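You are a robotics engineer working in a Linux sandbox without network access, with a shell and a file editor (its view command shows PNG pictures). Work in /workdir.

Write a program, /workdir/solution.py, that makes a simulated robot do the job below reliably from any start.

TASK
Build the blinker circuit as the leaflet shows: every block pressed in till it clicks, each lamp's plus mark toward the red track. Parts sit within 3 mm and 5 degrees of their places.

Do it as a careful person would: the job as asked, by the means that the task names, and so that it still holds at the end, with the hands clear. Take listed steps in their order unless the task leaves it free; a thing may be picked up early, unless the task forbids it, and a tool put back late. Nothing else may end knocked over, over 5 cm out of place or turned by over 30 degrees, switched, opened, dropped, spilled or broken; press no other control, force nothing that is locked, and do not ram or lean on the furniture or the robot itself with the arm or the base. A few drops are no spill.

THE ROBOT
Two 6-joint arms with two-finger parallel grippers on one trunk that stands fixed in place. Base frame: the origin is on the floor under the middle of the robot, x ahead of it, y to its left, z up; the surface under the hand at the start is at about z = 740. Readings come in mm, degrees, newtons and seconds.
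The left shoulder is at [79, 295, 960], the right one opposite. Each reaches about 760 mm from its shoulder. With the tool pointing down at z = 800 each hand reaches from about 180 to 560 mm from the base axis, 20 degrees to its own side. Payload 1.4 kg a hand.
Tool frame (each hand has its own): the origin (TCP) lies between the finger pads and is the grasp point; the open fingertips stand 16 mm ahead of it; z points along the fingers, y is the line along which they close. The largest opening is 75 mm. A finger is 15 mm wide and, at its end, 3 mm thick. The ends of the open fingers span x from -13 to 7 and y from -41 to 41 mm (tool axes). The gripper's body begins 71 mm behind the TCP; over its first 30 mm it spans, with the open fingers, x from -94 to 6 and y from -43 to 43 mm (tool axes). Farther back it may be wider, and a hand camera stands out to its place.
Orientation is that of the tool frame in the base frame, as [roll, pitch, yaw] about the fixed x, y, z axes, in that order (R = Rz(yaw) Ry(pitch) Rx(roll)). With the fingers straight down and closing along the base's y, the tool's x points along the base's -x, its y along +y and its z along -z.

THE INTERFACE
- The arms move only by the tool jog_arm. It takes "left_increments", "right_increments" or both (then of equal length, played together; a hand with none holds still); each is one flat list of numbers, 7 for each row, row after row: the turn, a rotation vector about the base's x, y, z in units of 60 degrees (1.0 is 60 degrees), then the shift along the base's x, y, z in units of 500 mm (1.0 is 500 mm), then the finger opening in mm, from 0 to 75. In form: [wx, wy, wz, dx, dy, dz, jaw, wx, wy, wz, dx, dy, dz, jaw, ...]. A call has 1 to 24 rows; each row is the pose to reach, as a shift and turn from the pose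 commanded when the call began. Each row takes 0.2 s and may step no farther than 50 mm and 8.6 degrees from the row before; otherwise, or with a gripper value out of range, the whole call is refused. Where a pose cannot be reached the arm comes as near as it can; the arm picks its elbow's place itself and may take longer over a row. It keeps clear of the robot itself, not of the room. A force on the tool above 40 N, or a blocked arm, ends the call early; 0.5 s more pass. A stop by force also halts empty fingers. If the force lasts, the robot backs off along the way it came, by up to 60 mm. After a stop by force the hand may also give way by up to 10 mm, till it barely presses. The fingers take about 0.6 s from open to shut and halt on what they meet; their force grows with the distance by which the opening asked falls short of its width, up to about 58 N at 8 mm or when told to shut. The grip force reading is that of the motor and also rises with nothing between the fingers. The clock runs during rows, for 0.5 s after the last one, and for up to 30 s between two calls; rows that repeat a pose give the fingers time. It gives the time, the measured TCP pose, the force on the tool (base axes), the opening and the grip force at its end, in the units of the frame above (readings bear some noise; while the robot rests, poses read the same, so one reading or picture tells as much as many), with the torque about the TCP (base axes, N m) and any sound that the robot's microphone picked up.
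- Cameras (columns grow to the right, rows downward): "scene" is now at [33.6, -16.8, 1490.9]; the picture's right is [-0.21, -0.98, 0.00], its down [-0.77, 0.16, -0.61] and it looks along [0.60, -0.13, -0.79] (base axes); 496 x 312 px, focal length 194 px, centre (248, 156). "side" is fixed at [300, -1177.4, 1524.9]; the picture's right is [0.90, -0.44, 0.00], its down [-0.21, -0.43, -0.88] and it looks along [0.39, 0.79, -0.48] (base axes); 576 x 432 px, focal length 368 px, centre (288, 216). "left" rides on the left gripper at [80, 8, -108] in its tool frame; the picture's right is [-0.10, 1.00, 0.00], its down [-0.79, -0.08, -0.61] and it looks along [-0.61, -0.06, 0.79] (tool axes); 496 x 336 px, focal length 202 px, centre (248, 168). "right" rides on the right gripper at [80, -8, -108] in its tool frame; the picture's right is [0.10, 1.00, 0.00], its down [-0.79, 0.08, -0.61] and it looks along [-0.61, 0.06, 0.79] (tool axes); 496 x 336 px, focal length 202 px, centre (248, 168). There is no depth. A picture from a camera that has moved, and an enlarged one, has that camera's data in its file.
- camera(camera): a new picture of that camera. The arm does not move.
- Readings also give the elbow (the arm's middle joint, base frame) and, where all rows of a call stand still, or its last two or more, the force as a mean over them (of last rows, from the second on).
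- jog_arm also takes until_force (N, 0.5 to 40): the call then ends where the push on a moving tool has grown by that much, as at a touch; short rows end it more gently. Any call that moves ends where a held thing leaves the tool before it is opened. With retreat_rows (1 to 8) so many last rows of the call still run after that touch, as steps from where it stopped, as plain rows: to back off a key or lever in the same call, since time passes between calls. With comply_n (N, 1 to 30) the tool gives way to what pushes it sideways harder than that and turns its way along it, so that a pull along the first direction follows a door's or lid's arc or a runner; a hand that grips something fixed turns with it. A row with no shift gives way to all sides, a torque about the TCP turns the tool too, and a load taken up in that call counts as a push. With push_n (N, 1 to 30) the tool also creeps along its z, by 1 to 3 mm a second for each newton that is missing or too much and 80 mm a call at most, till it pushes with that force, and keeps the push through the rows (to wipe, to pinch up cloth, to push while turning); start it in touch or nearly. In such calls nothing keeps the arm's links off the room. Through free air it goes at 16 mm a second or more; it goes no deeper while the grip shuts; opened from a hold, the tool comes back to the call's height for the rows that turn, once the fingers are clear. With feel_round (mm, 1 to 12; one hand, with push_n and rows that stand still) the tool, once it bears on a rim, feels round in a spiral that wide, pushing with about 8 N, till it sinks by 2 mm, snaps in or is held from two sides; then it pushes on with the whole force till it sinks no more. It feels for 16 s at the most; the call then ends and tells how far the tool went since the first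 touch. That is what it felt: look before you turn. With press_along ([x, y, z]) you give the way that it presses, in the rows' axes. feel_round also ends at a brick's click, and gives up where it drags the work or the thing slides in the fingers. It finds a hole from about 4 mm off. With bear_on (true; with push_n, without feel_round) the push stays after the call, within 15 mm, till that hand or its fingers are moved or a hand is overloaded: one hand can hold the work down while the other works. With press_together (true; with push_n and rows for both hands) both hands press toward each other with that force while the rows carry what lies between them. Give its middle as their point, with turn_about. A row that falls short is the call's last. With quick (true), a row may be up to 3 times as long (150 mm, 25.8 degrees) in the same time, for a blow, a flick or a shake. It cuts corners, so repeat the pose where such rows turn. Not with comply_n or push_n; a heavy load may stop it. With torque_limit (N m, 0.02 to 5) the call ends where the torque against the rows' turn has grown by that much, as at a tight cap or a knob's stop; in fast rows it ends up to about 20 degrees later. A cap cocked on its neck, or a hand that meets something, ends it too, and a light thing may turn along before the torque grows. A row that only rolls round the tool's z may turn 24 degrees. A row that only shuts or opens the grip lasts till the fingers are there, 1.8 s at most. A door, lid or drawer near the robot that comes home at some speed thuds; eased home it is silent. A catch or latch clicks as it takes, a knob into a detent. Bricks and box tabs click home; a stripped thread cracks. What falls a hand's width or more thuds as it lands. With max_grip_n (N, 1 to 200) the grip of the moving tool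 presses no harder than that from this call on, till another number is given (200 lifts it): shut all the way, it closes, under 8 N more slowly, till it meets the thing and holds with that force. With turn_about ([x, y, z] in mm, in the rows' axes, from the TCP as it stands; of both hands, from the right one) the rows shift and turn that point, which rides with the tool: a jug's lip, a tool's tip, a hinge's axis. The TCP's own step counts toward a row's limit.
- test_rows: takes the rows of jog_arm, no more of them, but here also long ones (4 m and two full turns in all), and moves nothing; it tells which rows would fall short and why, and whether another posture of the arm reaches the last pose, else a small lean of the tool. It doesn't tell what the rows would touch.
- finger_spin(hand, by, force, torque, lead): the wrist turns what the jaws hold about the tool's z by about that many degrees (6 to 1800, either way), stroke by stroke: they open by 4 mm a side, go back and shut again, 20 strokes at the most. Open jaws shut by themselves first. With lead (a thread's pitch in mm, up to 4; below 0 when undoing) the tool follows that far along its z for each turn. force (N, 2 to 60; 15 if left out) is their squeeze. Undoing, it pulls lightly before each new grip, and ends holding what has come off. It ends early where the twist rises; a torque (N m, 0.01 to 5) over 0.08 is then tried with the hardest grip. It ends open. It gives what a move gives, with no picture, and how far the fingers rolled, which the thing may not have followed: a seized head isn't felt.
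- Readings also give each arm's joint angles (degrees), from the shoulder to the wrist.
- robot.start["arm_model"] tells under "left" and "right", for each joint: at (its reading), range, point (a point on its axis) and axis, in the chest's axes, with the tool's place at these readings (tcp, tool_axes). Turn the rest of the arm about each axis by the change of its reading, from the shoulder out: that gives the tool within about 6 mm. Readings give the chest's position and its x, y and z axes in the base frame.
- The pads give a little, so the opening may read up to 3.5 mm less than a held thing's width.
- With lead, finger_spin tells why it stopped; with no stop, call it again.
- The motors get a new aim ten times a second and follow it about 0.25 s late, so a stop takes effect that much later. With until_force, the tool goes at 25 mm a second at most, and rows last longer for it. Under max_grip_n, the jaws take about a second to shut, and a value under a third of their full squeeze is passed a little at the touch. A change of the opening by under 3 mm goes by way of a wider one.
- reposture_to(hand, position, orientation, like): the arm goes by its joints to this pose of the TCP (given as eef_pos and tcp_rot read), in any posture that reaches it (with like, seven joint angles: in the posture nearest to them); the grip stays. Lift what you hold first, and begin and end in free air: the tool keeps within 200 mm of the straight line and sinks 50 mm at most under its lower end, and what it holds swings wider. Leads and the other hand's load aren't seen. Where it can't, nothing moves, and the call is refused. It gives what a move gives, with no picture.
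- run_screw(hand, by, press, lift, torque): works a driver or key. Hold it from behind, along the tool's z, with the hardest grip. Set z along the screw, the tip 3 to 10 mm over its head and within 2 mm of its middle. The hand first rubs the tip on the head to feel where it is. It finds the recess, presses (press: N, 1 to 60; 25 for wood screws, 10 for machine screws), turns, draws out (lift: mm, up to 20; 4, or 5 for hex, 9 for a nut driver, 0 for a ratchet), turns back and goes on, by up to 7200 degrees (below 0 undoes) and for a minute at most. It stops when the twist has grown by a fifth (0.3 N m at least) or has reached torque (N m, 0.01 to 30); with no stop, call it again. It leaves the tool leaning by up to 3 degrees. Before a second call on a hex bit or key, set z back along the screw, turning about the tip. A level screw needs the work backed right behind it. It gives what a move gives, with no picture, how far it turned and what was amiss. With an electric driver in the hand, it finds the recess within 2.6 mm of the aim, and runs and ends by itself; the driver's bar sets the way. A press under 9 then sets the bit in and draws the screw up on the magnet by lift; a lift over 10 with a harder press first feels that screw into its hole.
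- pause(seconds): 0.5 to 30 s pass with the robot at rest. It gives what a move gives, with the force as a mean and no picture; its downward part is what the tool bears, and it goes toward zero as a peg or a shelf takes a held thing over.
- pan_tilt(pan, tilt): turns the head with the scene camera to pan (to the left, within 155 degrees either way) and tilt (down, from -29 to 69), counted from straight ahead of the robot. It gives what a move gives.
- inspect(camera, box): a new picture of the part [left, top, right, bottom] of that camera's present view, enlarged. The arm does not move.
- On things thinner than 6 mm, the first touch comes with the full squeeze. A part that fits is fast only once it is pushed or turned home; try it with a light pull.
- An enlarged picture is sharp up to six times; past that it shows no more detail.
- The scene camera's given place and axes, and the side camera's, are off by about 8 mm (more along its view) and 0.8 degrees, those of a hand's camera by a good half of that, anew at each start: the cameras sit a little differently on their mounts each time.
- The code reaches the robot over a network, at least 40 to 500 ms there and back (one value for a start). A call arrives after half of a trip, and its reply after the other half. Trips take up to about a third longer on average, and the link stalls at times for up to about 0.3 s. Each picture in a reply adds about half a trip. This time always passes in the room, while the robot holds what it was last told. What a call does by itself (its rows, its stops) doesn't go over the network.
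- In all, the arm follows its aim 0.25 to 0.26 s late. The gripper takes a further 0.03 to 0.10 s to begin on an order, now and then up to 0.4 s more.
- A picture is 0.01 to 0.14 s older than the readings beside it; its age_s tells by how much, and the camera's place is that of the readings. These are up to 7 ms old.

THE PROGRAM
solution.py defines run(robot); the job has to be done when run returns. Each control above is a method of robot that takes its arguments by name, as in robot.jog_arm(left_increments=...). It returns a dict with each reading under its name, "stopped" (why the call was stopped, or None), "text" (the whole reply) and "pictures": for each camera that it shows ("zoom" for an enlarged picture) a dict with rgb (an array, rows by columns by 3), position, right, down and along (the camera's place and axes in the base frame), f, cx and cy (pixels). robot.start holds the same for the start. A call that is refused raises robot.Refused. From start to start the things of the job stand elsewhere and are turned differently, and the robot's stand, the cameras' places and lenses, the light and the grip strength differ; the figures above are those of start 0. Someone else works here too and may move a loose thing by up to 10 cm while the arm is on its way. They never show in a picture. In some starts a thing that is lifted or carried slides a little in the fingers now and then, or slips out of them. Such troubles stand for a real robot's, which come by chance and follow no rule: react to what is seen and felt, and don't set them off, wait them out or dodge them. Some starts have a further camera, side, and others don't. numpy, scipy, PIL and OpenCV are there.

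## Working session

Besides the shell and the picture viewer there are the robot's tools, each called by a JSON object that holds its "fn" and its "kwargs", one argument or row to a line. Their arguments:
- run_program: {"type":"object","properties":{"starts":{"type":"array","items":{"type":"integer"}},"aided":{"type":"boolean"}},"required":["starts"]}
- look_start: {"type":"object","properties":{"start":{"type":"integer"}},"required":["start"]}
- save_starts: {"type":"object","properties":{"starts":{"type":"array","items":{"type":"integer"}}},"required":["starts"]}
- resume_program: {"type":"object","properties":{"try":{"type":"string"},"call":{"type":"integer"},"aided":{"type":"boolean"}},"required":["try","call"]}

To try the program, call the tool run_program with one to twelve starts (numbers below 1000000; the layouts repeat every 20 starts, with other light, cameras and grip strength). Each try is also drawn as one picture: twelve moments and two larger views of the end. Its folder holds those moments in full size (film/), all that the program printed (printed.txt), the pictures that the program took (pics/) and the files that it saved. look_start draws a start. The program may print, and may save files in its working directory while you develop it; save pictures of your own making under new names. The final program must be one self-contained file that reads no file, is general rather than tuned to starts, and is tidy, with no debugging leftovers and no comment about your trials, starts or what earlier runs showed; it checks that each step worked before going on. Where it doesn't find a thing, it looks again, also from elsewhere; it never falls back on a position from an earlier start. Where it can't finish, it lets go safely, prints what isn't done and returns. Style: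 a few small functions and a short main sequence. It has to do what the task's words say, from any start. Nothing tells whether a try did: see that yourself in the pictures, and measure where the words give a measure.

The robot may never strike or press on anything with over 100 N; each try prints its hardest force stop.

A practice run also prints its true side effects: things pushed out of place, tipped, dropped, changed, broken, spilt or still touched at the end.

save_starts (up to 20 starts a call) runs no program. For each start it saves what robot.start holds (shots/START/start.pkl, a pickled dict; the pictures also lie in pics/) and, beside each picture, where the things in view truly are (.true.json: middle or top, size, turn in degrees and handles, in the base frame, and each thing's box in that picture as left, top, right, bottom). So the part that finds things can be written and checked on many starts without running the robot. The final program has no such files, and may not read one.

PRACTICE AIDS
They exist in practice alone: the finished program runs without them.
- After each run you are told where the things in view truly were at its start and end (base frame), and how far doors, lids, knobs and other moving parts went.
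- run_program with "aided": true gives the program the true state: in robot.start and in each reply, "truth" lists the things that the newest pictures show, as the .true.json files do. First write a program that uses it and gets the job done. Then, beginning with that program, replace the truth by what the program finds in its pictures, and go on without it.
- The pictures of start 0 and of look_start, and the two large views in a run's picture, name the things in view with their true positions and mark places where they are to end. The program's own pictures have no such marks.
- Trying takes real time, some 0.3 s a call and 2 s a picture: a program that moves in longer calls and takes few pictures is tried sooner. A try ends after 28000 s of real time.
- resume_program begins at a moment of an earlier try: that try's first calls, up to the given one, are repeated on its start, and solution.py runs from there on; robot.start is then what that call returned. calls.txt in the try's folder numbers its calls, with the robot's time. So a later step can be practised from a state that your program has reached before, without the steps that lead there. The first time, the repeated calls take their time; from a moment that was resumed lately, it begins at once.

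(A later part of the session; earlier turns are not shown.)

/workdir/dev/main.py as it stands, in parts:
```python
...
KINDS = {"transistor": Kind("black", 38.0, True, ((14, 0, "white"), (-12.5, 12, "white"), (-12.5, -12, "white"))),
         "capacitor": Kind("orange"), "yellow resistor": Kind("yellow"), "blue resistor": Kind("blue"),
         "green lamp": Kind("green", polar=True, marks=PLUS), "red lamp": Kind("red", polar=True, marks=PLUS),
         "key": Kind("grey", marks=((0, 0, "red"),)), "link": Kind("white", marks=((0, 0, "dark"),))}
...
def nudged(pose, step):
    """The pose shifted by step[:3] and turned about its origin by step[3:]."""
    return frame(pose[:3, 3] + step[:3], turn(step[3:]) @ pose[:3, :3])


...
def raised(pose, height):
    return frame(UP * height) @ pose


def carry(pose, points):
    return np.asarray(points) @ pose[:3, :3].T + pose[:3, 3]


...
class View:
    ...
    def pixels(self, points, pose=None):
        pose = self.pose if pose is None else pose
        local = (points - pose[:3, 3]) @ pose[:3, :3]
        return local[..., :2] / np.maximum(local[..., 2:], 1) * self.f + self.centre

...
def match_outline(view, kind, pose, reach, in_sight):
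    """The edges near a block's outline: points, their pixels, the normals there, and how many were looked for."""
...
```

View /workdir/pics/m.png

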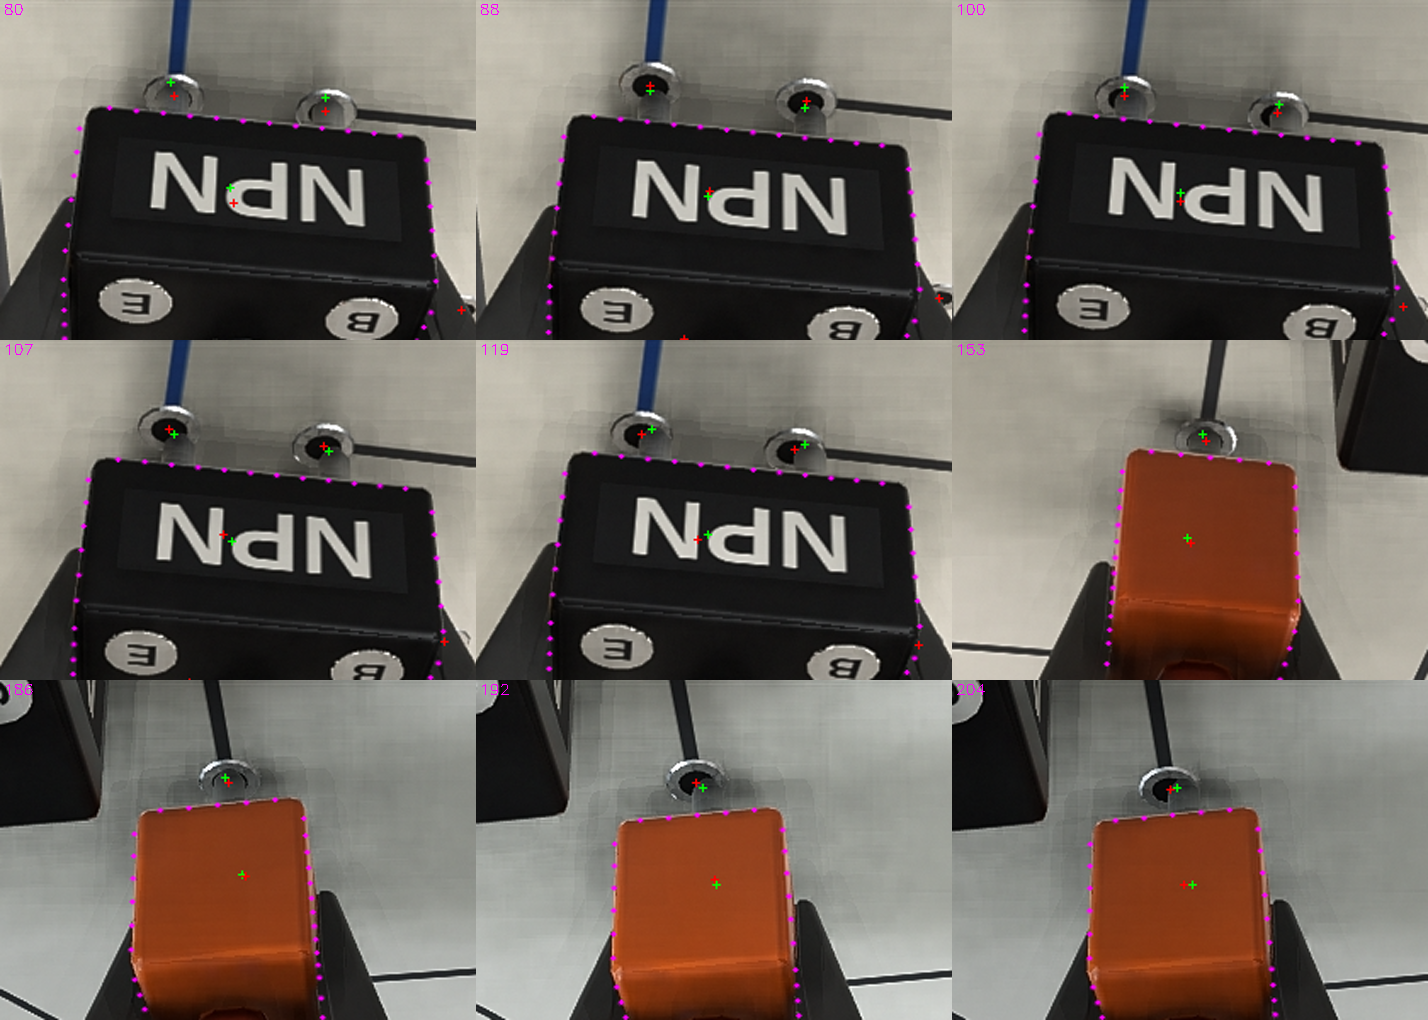

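```bash
cd /workdir && cat > dev/t4.py <<'E'
import sys,pickle; sys.path.insert(0,'/workdir/dev')
from main import *
import main as M, wrap
np.set_printoptions(precision=2,suppress=True,linewidth=200)
for d in sys.argv[1:]:
  for _,i,view,name,exp,pose in [v for v in pickle.load(open(d+'/views.pkl','rb')) if v[0]=='held']:
    if abs(exp[2,3]-13)>.1: continue
    kind=KINDS[name]
    def ins(p): return (p[:,0]*np.sign(carry(inv(pose),view.pose[:3,3])[0])>13)|(np.abs(p[:,1])<kind.width/2-2.5)
    pts,px,nr,c=match_outline(view,kind,pose,1.2,ins); sc=view.f/norm(pose[:3,3]-view.pose[:3,3])
    def res(x):
        P=nudged(pose,np.r_[x[:2],0,x[2:5]]); pins=carry(P,[(-9.5,0,-13),(9.5,0,-13)]); P=raised(P,-pins[:,2].min())
        p=pts*[1+x[5]/38,1+x[6]/kind.width,1]
        return np.r_[((view.pixels(carry(P,p))-px)*nr).sum(1)/sc,x[2:5]/10,x[5]/10]
    from scipy.optimize import least_squares
    r=least_squares(res,np.zeros(7),loss='cauchy',f_scale=.1)
    print(i,name,len(pts),c,'pose',r.x[:5],'dL,dW',r.x[5:],'mad',np.median(np.abs(r.fun)).round(3))
E
python3 dev/t4.py runs/017_start8 runs/017_start13
```

```text
80 transistor 37 40 pose [-0.54  0.21  0.02 -0.21  0.02] dL,dW [-0.5  -0.68] mad 0.036
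88 transistor 36 40 pose [-0.44  0.34  0.6  -0.13  0.94] dL,dW [-0.34 -0.43] mad 0.024
107 transistor 39 40 pose [-0.53  0.45  0.81 -0.27  1.28] dL,dW [-0.48 -0.42] mad 0.045
119 transistor 39 40 pose [-0.2   0.45  0.77 -0.35  1.31] dL,dW [-0.3  -0.36] mad 0.044
153 capacitor 16 20 pose [-0.03 -0.13  0.07 -0.33 -0.48] dL,dW [-0.06 -0.56] mad 0.021
186 capacitor 14 20 pose [ 0.4   1.1   0.16 -0.65  0.45] dL,dW [-1.75 -0.52] mad 0.037
192 capacitor 21 26 pose [ 0.59  0.92  0.15 -1.32  1.04] dL,dW [-1.67 -0.39] mad 0.039
204 capacitor 20 26 pose [ 0.2   1.08  0.91 -0.52  0.11] dL,dW [-1.44 -0.26] mad 0.053
213 capacitor 17 20 pose [ 0.46  1.38  0.19 -1.39  0.82] dL,dW [-2.23 -0.5 ] mad 0.034
225 capacitor 13 20 pose [ 0.55  0.19 -0.06 -1.46  0.91] dL,dW [-0.   -0.51] mad 0.036
237 capacitor 23 26 pose [ 0.48  1.09  0.52 -1.17  1.05] dL,dW [-1.8  -0.31] mad 0.053
82 transistor 36 40 pose [-0.54 -0.42 -0.07 -0.38 -0.1 ] dL,dW [-0.64 -0.81] mad 0.029
118 capacitor 14 20 pose [ 0.53  0.2   0.3  -2.   -0.55] dL,dW [ 0.25 -0.68] mad 0.031
129 capacitor 22 26 pose [-0.12 -0.8   0.08  0.05  0.44] dL,dW [-1.44 -0.07] mad 0.054
141 capacitor 21 26 pose [ 0.41 -0.87 -0.19 -0.96 -0.19] dL,dW [-1.6  -0.56] mad 0.066
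153 capacitor 21 26 pose [ 0.39 -0.01 -0.02 -1.01 -0.14] dL,dW [ 0.14 -0.54] mad 0.057
162 capacitor 19 26 pose [ 0.18  0.14  0.4  -0.75 -0.41] dL,dW [ 0.22 -0.07] mad 0.041
170 capacitor 19 26 pose [ 0.58 -0.85  0.18 -1.52 -1.05] dL,dW [-1.93 -0.25] mad 0.058
```

```bash
cd /workdir; cat -n dev/main.py | sed -n 1,380p
```

```text
     1	"""Builds the two-lamp blinker: finds the panel and the blocks with the hand cameras and presses each block home.
     2	
     3	Lengths are in mm and angles in degrees. Poses are 4 x 4 matrices in the panel's frame: its origin is in the middle
     4	of the panel's face, x points toward the red track and z up. A block's frame has its origin in the middle of the
     5	body's underside, and x along the body toward the plus mark or the collector.
     6	"""
     7	from dataclasses import dataclass
     8	from itertools import product
     9	
    10	import cv2
    11	import numpy as np
    12	from numpy.linalg import inv, norm
    13	from scipy import ndimage
    14	from scipy.spatial.transform import Rotation
    15	
    16	# The leaflet's steps: the kind of block, its place on the panel and its turn.
    17	LEAFLET = [("transistor", -50, 95, 0), ("transistor", -50, -135, 0), ("capacitor", -20, -88, 90),
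    18	           ("capacitor", -20, 48, 90), ("yellow resistor", 8, 95, 0), ("yellow resistor", 8, -135, 0),
    19	           ("blue resistor", 40, -50, 0), ("blue resistor", 40, 10, 0), ("green lamp", 58, -135, 0),
    20	           ("red lamp", 58, 95, 0), ("key", 92, 138, 90), ("link", -92, 138, 90)]
    21	RELAY = (-92, 138)  # sockets that both hands reach and that stay free till the last step
    22	
    23	# The panel's drawing.
    24	SOCKETS = [(x, y + s) for y in (95, -135) for x, s in
    25	           ((67.5, 0), (48.5, 0), (17.5, 0), (-1.5, 0), (-40.5, 0), (-59.5, 9.5), (-59.5, -9.5))]
    26	SOCKETS += [(x, y) for x in (49.5, 30.5) for y in (10, -50)] + [(-20, y) for y in (57.5, 38.5, -78.5, -97.5)]
    27	SOCKETS += [(x, y) for x in (92, -92) for y in (128.5, 147.5, 161.5)]
    28	TRACKS = [[(92, 128.5), (92, -135), (67.5, -135)], [(92, 95), (67.5, 95)], [(92, 10), (49.5, 10)],
    29	          [(92, -50), (49.5, -50)], [(-92, 128.5), (-92, -144.5), (-59.5, -144.5)], [(-92, 85.5), (-59.5, 85.5)],
    30	          [(92, 147.5), (92, 161.5)], [(-92, 147.5), (-92, 161.5)], [(-20, 95), (-20, 57.5)],
    31	          [(-20, -135), (-20, -97.5)], [(-20, 38.5), (-20, 10), (30.5, 10)], [(-20, -78.5), (-20, -50), (30.5, -50)],
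    32	          [(-20, 10), (-59.5, -50), (-59.5, -125.5)], [(-20, -50), (-78.8, 39.8), (-78.8, 104.5), (-59.5, 104.5)]]
    33	TRACKS += [[(a, y), (b, y)] for y in (95, -135) for a, b in ((48.5, 17.5), (-1.5, -40.5))]
    34	
    35	# Lowest and highest hue, saturation and brightness, where the panel's white is 1.
    36	COLOURS = {"black": ((-30, 0, 0), (330, 0.3, 0.33)), "grey": ((-30, 0, 0.27), (330, 0.22, 0.74)),
    37	           "white": ((-30, 0, 0.58), (330, 0.2, 9)), "dark": ((-30, 0, 0), (330, 1, 0.65)),
    38	           "red": ((-15, 0.5, 0.2), (11, 1, 9)),
    39	           "orange": ((11, 0.63, 0.3), (28, 1, 9)), "yellow": ((37, 0.6, 0.3), (58, 1, 9)),
    40	           "green": ((100, 0.35, 0.15), (160, 1, 9)), "blue": ((215, 0.5, 0.15), (245, 1, 9))}
    41	
    42	
    43	@dataclass
    44	class Kind:
    45	    """A kind of block: its colour and width, whether it may be turned end for end, and the marks on its top."""
    46	    colour: str
    47	    width: float = 19.0
    48	    polar: bool = False
    49	    marks: tuple = ()
    50	
    51	
    52	PLUS = ((12, 6, "white"), (12, -6, "white"))
    53	KINDS = {"transistor": Kind("black", 38.0, True, ((14, 0, "white"), (-12.5, 12, "white"), (-12.5, -12, "white"))),
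    54	         "capacitor": Kind("orange"), "yellow resistor": Kind("yellow"), "blue resistor": Kind("blue"),
    55	         "green lamp": Kind("green", polar=True, marks=PLUS), "red lamp": Kind("red", polar=True, marks=PLUS),
    56	         "key": Kind("grey", marks=((0, 0, "red"),)), "link": Kind("white", marks=((0, 0, "dark"),))}
    57	LENGTH, HEIGHT, ROUND, PIN = 38.0, 22.0, 1.0, 13.0
    58	TRAY = -8.0   # height of the trays' tops
    59	CLEAR = 62.0  # height at which a carried block passes over all others
    60	UP = np.array([0.0, 0.0, 1.0])
    61	SHOULDER = np.eye(6)[1]
    62	
    63	
    64	class Trouble(Exception):
    65	    """A step didn't work."""
    66	
    67	
    68	@dataclass(eq=False)
    69	class Block:
    70	    kind: Kind
    71	    pose: np.ndarray
    72	
    73	
    74	# Geometry
    75	
    76	def turn(degrees):
    77	    return cv2.Rodrigues(np.radians(np.asarray(degrees, float)))[0]
    78	
    79	
    80	def frame(place=(0, 0, 0), axes=np.eye(3)):
    81	    pose = np.eye(4)
    82	    pose[:3, :3], pose[:3, 3] = axes, place
    83	    return pose
    84	
    85	
    86	def upright(x, y, z, yaw):
    87	    return frame((x, y, z), turn([0, 0, yaw]))
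    88	
    89	
    90	def hand_pose(place, yaw, lean):
    91	    """The fingers point down, leaning forward toward the heading yaw."""
    92	    return upright(*place, yaw) @ frame(axes=turn([0, 180 - lean, 0]))
    93	
    94	
    95	def nudged(pose, step):
    96	    """The pose shifted by step[:3] and turned about its origin by step[3:]."""
    97	    return frame(pose[:3, 3] + step[:3], turn(step[3:]) @ pose[:3, :3])
    98	
    99	
   100	def step_between(a, b):
   101	    return np.r_[b[:3, 3] - a[:3, 3], Rotation.from_matrix(b[:3, :3] @ a[:3, :3].T).as_rotvec(degrees=True)]
   102	
   103	
   104	def raised(pose, height):
   105	    return frame(UP * height) @ pose
   106	
   107	
   108	def carry(pose, points):
   109	    return np.asarray(points) @ pose[:3, :3].T + pose[:3, 3]
   110	
   111	
   112	def on_face(points):
   113	    points = np.asarray(points, float)
   114	    return np.concatenate([points, np.zeros(points.shape[:-1] + (1,))], -1)
   115	
   116	
   117	def grid(xs, ys):
   118	    return on_face(np.stack(np.meshgrid(xs, ys), -1))
   119	
   120	
   121	def slopes(function, x, size=0.01):
   122	    base = function(x)
   123	    return np.array([(function(x + e * size) - base) / size for e in np.eye(len(x))]).T
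   124	
   125	
   126	def spread_of(*deviations, axes=np.eye(3)):
   127	    """The covariance of a pose whose shifts and turns deviate by so much along the given axes."""
   128	    both = np.kron(np.eye(2), axes)
   129	    return both @ np.diag(np.square(deviations)) @ both.T
   130	
   131	
   132	def fit_pose(misses, pose, expected, spread, scale):
   133	    """Robust fit of a pose to misses, held to an expected pose. Gives the pose and its covariance."""
   134	    prior = inv(spread)
   135	    for _ in range(5):
   136	        miss, slope = misses(pose), slopes(lambda step: misses(nudged(pose, step)), np.zeros(6))
   137	        weighted = slope.T / (scale ** 2 + miss ** 2)
   138	        covariance = inv(weighted @ slope + prior)
   139	        pose = nudged(pose, covariance @ (prior @ step_between(pose, expected) - weighted @ miss))
   140	    return pose, covariance
   141	
   142	
   143	# Pictures
   144	
   145	class View:
   146	    """A picture with its lens, the pose of its camera, and the colour that white has in it."""
   147	
   148	    def __init__(self, picture):
   149	        self.rgb, self.white = picture["rgb"].astype(np.float32), np.full(3, 210.0)
   150	        self.f, self.centre = picture["f"], np.array([picture["cx"], picture["cy"]]) - 0.5
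   151	        axes = Rotation.from_matrix(np.c_[picture["right"], picture["down"], picture["along"]]).as_matrix()
   152	        self.pose = self.read_pose = frame(picture["position"], axes)
   153	
   154	    def pixels(self, points, pose=None):
   155	        pose = self.pose if pose is None else pose
   156	        local = (points - pose[:3, 3]) @ pose[:3, :3]
   157	        return local[..., :2] / np.maximum(local[..., 2:], 1) * self.f + self.centre
   158	
   159	    def at_height(self, pixels, height):
   160	        rays = np.c_[(pixels - self.centre) / self.f, np.ones(len(pixels))] @ self.pose[:3, :3].T
   161	        return self.pose[:3, 3] + rays * (height - self.pose[2, 3]) / np.minimum(rays[:, 2:], -1e-3)
   162	
   163	    def masks(self):
   164	        hsv = cv2.cvtColor(np.float32(cv2.GaussianBlur(self.rgb, (0, 0), 0.7) / self.white), cv2.COLOR_RGB2HSV)
   165	        hsv[..., 0] = (hsv[..., 0] + 30) % 360 - 30
   166	        hsv[hsv[..., 2] < 0.17, 1] = 0
   167	        return {name: np.float32(((hsv >= low) & (hsv <= high)).all(2)) for name, (low, high) in COLOURS.items()}
   168	
   169	
   170	def sample(image, pixels):
   171	    places = pixels.reshape(pixels.shape[0], -1, 2).astype(np.float32)
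   172	    values = cv2.remap(image, places, None, cv2.INTER_LINEAR, borderValue=(np.nan,) * 4)
   173	    return values.reshape(pixels.shape[:-1] + image.shape[2:])
   174	
   175	
   176	def pixel_normals(view, points, ways, pose=None):
   177	    """The picture's directions across lines that run through the points along the ways."""
   178	    normals = (view.pixels(points + ways, pose) - view.pixels(points, pose))[:, ::-1] * [-1, 1]
   179	    return normals / (norm(normals, axis=1, keepdims=True) + 1e-9)
   180	
   181	
   182	# Seeing the panel
   183	
   184	def track_points():
   185	    points, ways = [], []
   186	    for track in TRACKS:
   187	        for a, b in zip(np.array(track, float), np.array(track[1:], float)):
   188	            for s in np.arange(7, norm(b - a) - 6, 4):
   189	                ways.append((b - a) / norm(b - a))
   190	                points.append(a + s * ways[-1])
   191	    return on_face(points), on_face(ways)
   192	
   193	
   194	TRACK_POINTS, TRACK_WAYS = track_points()
   195	
   196	
   197	def search_panel(view, tilts, yaws, reach):
   198	    """Tries camera tilts and turns, and slides the panel's drawing over the picture. Gives the best camera pose."""
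   199	    grey, size = view.rgb.min(2), int(max(7, view.f / 18)) | 1
   200	    paper = cv2.morphologyEx(cv2.GaussianBlur(grey, (0, 0), 0.7), cv2.MORPH_CLOSE, np.ones((size, size)))
   201	    ink = np.clip((paper - grey) / (paper + 10), 0, 1) * np.clip((paper / np.percentile(paper, 95) - 0.5) * 5, 0, 1)
   202	    drawing = np.zeros((170, 113), np.float32)
   203	    cv2.polylines(drawing, [np.int32((np.array(t) / 2 + [56, 85]) * 16) for t in TRACKS], False, 1, 1, 8, 4)
   204	    for x, y in SOCKETS:
   205	        cv2.circle(drawing, (int((x / 2 + 56) * 16), int((y / 2 + 85) * 16)), 24, 1, -1, 8, 4)
   206	    drawing = cv2.GaussianBlur(drawing, (0, 0), 1.5)
   207	    drawing -= drawing.mean()
   208	    n = reach // 2
   209	    plane, best = grid(np.arange(-56 - n, 57 + n), np.arange(-85 - n, 85 + n)) * 2, (-np.inf, None)
   210	    for a, b, yaw in product(tilts, tilts, yaws):
   211	        trial = frame(view.pose[:3, 3], turn([0, 0, yaw]) @ turn([a, b, 0]) @ view.pose[:3, :3])
   212	        flat = cv2.GaussianBlur(np.nan_to_num(sample(ink, view.pixels(plane, trial))), (0, 0), 1.2)
   213	        _, score, _, at = cv2.minMaxLoc(cv2.matchTemplate(np.minimum(flat, 0.15), drawing, cv2.TM_CCORR))
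   214	        if score > best[0]:
   215	            trial[:2, 3] -= (np.array(at) - n) * 2
   216	            best = (score, trial)
   217	    return best[1]
   218	
   219	
   220	def match_tracks(view, pose, reach):
   221	    """Where the printed tracks lie near their expected places: points, their pixels, and the normals there."""
   222	    across, offsets = np.cross(UP, TRACK_WAYS), np.arange(-reach - 4, reach + 4.01, 0.25)
   223	    lines, grey = TRACK_POINTS[:, None] + offsets[:, None] * across[:, None], view.rgb.min(2)
   224	    profile = np.mean([sample(grey, view.pixels(lines + k * TRACK_WAYS[:, None], pose)) for k in (-1, 0, 1)], 0)
   225	    smooth = ndimage.gaussian_filter1d(profile, 2.8, axis=1)
   226	    sides = np.array([np.roll(smooth, 12, 1), np.roll(smooth, -12, 1)])
   227	    paper = sides.min(0)
   228	    depth = np.nan_to_num((paper - smooth) / (sides.max(0) + 1)) * (paper > 0.8 * sides.max(0))
   229	    depth *= (np.abs(offsets) <= reach) * (1 - 0.3 * (offsets / reach) ** 2)
   230	    rows, best = np.arange(len(lines)), depth.argmax(1)
   231	    weight = np.nan_to_num(0.85 * paper[rows, best, None] - profile).clip(0)
   232	    weight *= np.abs(offsets - offsets[best, None]) < 2.6
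   233	    found = TRACK_POINTS + across * ((weight @ offsets) / (weight.sum(1) + 1e-6))[:, None]
   234	    normals = pixel_normals(view, TRACK_POINTS, TRACK_WAYS, pose)
   235	    scale = np.abs(((view.pixels(TRACK_POINTS + across, pose) - view.pixels(TRACK_POINTS, pose)) * normals).sum(1))
   236	    good = (depth[rows, best] > 0.12) & (weight.sum(1) > 0) & (scale > 0.4)
   237	    return TRACK_POINTS[good], view.pixels(found[good], pose), normals[good]
   238	
   239	
   240	def match_sockets(view, pose, reach):
   241	    """The same for the sockets' dark middles; each one counts twice, along the picture's two axes."""
   242	    offsets = np.arange(-reach - 6, reach + 6.01, 0.5)
   243	    around, bright, points, pixels = grid(offsets, offsets), view.rgb.max(2), [], []
   244	    for socket in on_face(SOCKETS):
   245	        where = view.pixels(socket + around, pose)
   246	        patch = sample(bright, where)
   247	        if np.isnan(patch).mean() > 0.4 or norm(where[0, 0] - where[[0, 1], [1, 0]], axis=1).min() < 0.3:
   248	            continue
   249	        patch = np.nan_to_num(patch)
   250	        smooth = cv2.GaussianBlur(patch, (0, 0), 2) + 1e3 * (norm(around, axis=2) > reach)
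   251	        dark, middle = smooth.min(), around.reshape(-1, 3)[smooth.argmin()]
   252	        ring = patch[np.abs(norm(around - middle, axis=2) - 5.25) < 0.75]
   253	        if dark >= 0.5 * np.median(ring) or np.percentile(ring, 25) < 0.7 * np.median(ring):
   254	            continue
   255	        for _ in range(3):
   256	            weight = (0.7 * dark + 0.3 * np.median(ring) - patch).clip(1e-6) * (norm(around - middle, axis=2) < 2.6)
   257	            middle = np.tensordot(weight, around) / weight.sum()
   258	        points += [socket] * 2
   259	        pixels += [view.pixels(socket + middle, pose)] * 2
   260	    return np.reshape(points, (-1, 3)), np.reshape(pixels, (-1, 2)), np.tile(np.eye(2), (len(points) // 2, 1))
   261	
   262	
   263	def fit_panel(view, expected, spread, guess=None):
   264	    """The camera's pose over the panel, its covariance, and the marks of the drawing that agree with it."""
   265	    pose = expected if guess is None else guess
   266	    for reach in (7, 4, 2):
   267	        matches = zip(match_tracks(view, pose, reach), match_sockets(view, pose, reach))
   268	        points, pixels, normals = map(np.concatenate, matches)
   269	
   270	        def misses(camera):
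   271	            return ((view.pixels(points, camera) - pixels) * normals).sum(1)
   272	        pose, covariance = fit_pose(misses, pose, expected, spread, reach / 4)
   273	    return pose, covariance, points[np.abs(misses(pose)) < 0.5]
   274	
   275	
   276	# Seeing the blocks
   277	
   278	def outline(kind, eye):
   279	    """Points on a block's outline as seen from the eye (in the block's frame), the edges' ways and their normals."""
   280	    half, points, ways, outward = np.array([LENGTH, kind.width, HEIGHT]) / 2 - ROUND, [], [], []
   281	    for along, sign_a, sign_b in product(range(3), (-1, 1), (-1, 1)):
   282	        way, a, b = np.roll(np.eye(3), -along, 0) * [[1], [sign_a], [sign_b]]
   283	        edge = UP * HEIGHT / 2 + (a + b) * half
   284	        normal = np.cross(way, eye - edge)
   285	        normal *= np.sign(normal @ (a + b)) / norm(normal)
   286	        if min(normal @ a, normal @ b) >= 0:
   287	            for s in np.linspace(2 - half[along], half[along] - 2, int(half[along] / 1.5)):
   288	                points.append(edge + way * s + normal * ROUND)
   289	                ways.append(way)
   290	                outward.append(normal)
   291	    return np.array(points), np.array(ways), np.array(outward)
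   292	
   293	
   294	def match_outline(view, kind, pose, reach, in_sight):
   295	    """The edges near a block's outline: points, their pixels, the normals there, and how many were looked for."""
   296	    edges = outline(kind, carry(inv(pose), view.pose[:3, 3]))
   297	    points, ways, outward = (part[in_sight(edges[0])] for part in edges) if in_sight else edges
   298	    offsets = np.arange(-reach - 1.5, reach + 1.51, 0.1)
   299	    lines, tone = points[:, None] + offsets[:, None] * outward[:, None], np.sqrt(view.rgb)
   300	    profile = np.mean([sample(tone, view.pixels(carry(pose, lines + k * ways[:, None])))
   301	                       for k in (-1.2, -0.6, 0, 0.6, 1.2)], 0)
   302	    blur = max(2.5, 8 * norm(pose[:3, 3] - view.pose[:3, 3]) / view.f)
   303	    change = np.nan_to_num(norm(ndimage.gaussian_filter1d(profile, blur, axis=1, order=1), axis=2)) * blur
   304	    nearness = (np.abs(offsets) <= reach) * (1 - 0.4 * (offsets / reach) ** 2)
   305	    best = (change * nearness).argmax(1).clip(1, len(offsets) - 2)
   306	    low, peak, high = (change[np.arange(len(points)), best + k] for k in (-1, 0, 1))
   307	    good = (peak > 0.12) & (peak > low) & (peak > high)
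   308	    shift = offsets[best] + 0.05 * (high - low) / np.maximum(2 * peak - low - high, 1e-6)
   309	    found = view.pixels(carry(pose, points + outward * shift[:, None]))
   310	    normals = pixel_normals(view, carry(pose, points), ways @ pose[:3, :3].T)
   311	    return points[good], found[good], normals[good], len(points)
   312	
   313	
   314	def fit_block(view, kind, expected, spread, in_sight=None):
   315	    """A block's pose from its outline, and the share of the outline that agrees."""
   316	    pose, scale = expected, view.f / norm(expected[:3, 3] - view.pose[:3, 3])
   317	    for reach in (4, 2, 1, 0.7):
   318	        points, pixels, normals, count = match_outline(view, kind, pose, reach, in_sight)
   319	
   320	        def misses(block):
   321	            return ((view.pixels(carry(block, points)) - pixels) * normals).sum(1) / scale
   322	        pose = fit_pose(misses, pose, expected, spread, reach / 6)[0]
   323	    return pose, (np.abs(misses(pose)) < 0.35).sum() / count
   324	
   325	
   326	def marks_seen(view, masks, kind, pose):
   327	    """How much of its least visible mark shows on the top of a block in this pose."""
   328	    spots = grid([-2.5, 0, 2.5], [-2.5, 0, 2.5])
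   329	    return min((np.nan_to_num(sample(masks[colour], view.pixels(carry(pose, spots + [x, y, HEIGHT])))).mean()
   330	                for x, y, colour in kind.marks), default=1)
   331	
   332	
   333	def footprints(view, mask, floor):
   334	    """For each patch of the mask, the rectangle on which a block of that outline would stand."""
   335	    mask = cv2.morphologyEx(np.uint8(mask), cv2.MORPH_OPEN, np.ones((3, 3)))
   336	    for contour in cv2.findContours(mask, cv2.RETR_LIST, cv2.CHAIN_APPROX_SIMPLE)[0]:
   337	        hull = cv2.convexHull(contour)
   338	        if -cv2.contourArea(contour, oriented=True) > max(40, 0.4 * cv2.contourArea(hull)):
   339	            low, high = (np.float32(view.at_height(hull[:, 0], floor + h)[:, :2]) for h in (0, HEIGHT))
   340	            area, corners = cv2.intersectConvexConvex(low, high)
   341	            if 250 < area < 2200:
   342	                yield cv2.minAreaRect(corners)
   343	
   344	
   345	def find_blocks(view, kind, floor):
   346	    """The poses of the blocks of a kind that stand upright at the floor's height."""
   347	    masks, poses = view.masks(), []
   348	    for (x, y), sides, angle in footprints(view, masks[kind.colour], floor):
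   349	        options = [upright(x, y, floor, angle + 90 * k) @ frame((max(0, 18 - sides[k % 2] / 2), 0, 0)) for k in range(4)
   350	                   if abs(sides[1 - k % 2] - kind.width) < 7 and -7 < LENGTH - sides[k % 2] < (18 if kind.polar else 8)]
   351	        best = max(options, key=lambda pose: marks_seen(view, masks, kind, pose), default=None)
   352	        if best is not None and marks_seen(view, masks, kind, best) > 0.12:
   353	            poses.append(best)
   354	    return poses
   355	
   356	
   357	# The arms
   358	
   359	class Arm:
   360	    """One arm. It learns from pictures of the panel where its hand truly is, and moves in the panel's frame."""
   361	    FRICTION = np.array([0.36, 1.05, 0.65, 0.7, 0.75, 0.55])  # by how much each joint trails its command
   362	    PLAY = np.array([0.2, 0.06, 0.02, 0.04, 0.07, 0.05])      # by how much each link trails its motor
   363	    STIFFNESS = np.array([80, 80, 80, 10, 10, 10])            # N m for a radian
   364	    # Spread of the unknowns: joint offsets, sag, the arm's base, the camera's mount, a rest that varies with place.
   365	    SPREAD = np.r_[1.5, 1.5, 1.5, 3, 3, 2, 1, 1, 1, 30, 30, 10, 1, 1, 5, 1, 1, 1, 0.5, 0.5, 0.5,
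   366	                   0.5, 0.5, 0.5, 0.12, 0.12, 0.12]
   367	
   368	    def __init__(self, robot, side):
   369	        self.robot, self.side, self.sign = robot, side, 1 if side == "left" else -1
   370	        start, model = robot.start, robot.start["arm_model"][side]
   371	        chest = frame(start["chest position"], np.array(start["chest axes"]).T)
   372	        self.joints = [i for i, axis in enumerate(model["axis"]) if np.any(axis)]
   373	        self.zero, self.limits, pivots, axes = (np.array(model[key])[self.joints]
   374	                                                for key in ("at", "range", "point", "axis"))
   375	        self.pivots, self.axes = carry(chest, pivots), axes @ chest[:3, :3].T / norm(axes, axis=1, keepdims=True)
   376	        self.home = self.command = self.read_pose(start)
   377	        self.lens = View(start["pictures"][side])
   378	        self.mount = self.read_mount = inv(self.home) @ self.lens.read_pose
   379	        self.q, self.aim, self.jaw, self.white = self.zero, self.zero, 75, self.lens.white
   380	        self.base, self.unknowns, self.covariance = frame(), np.zeros(len(self.SPREAD)), np.diag(self.SPREAD ** 2)
```

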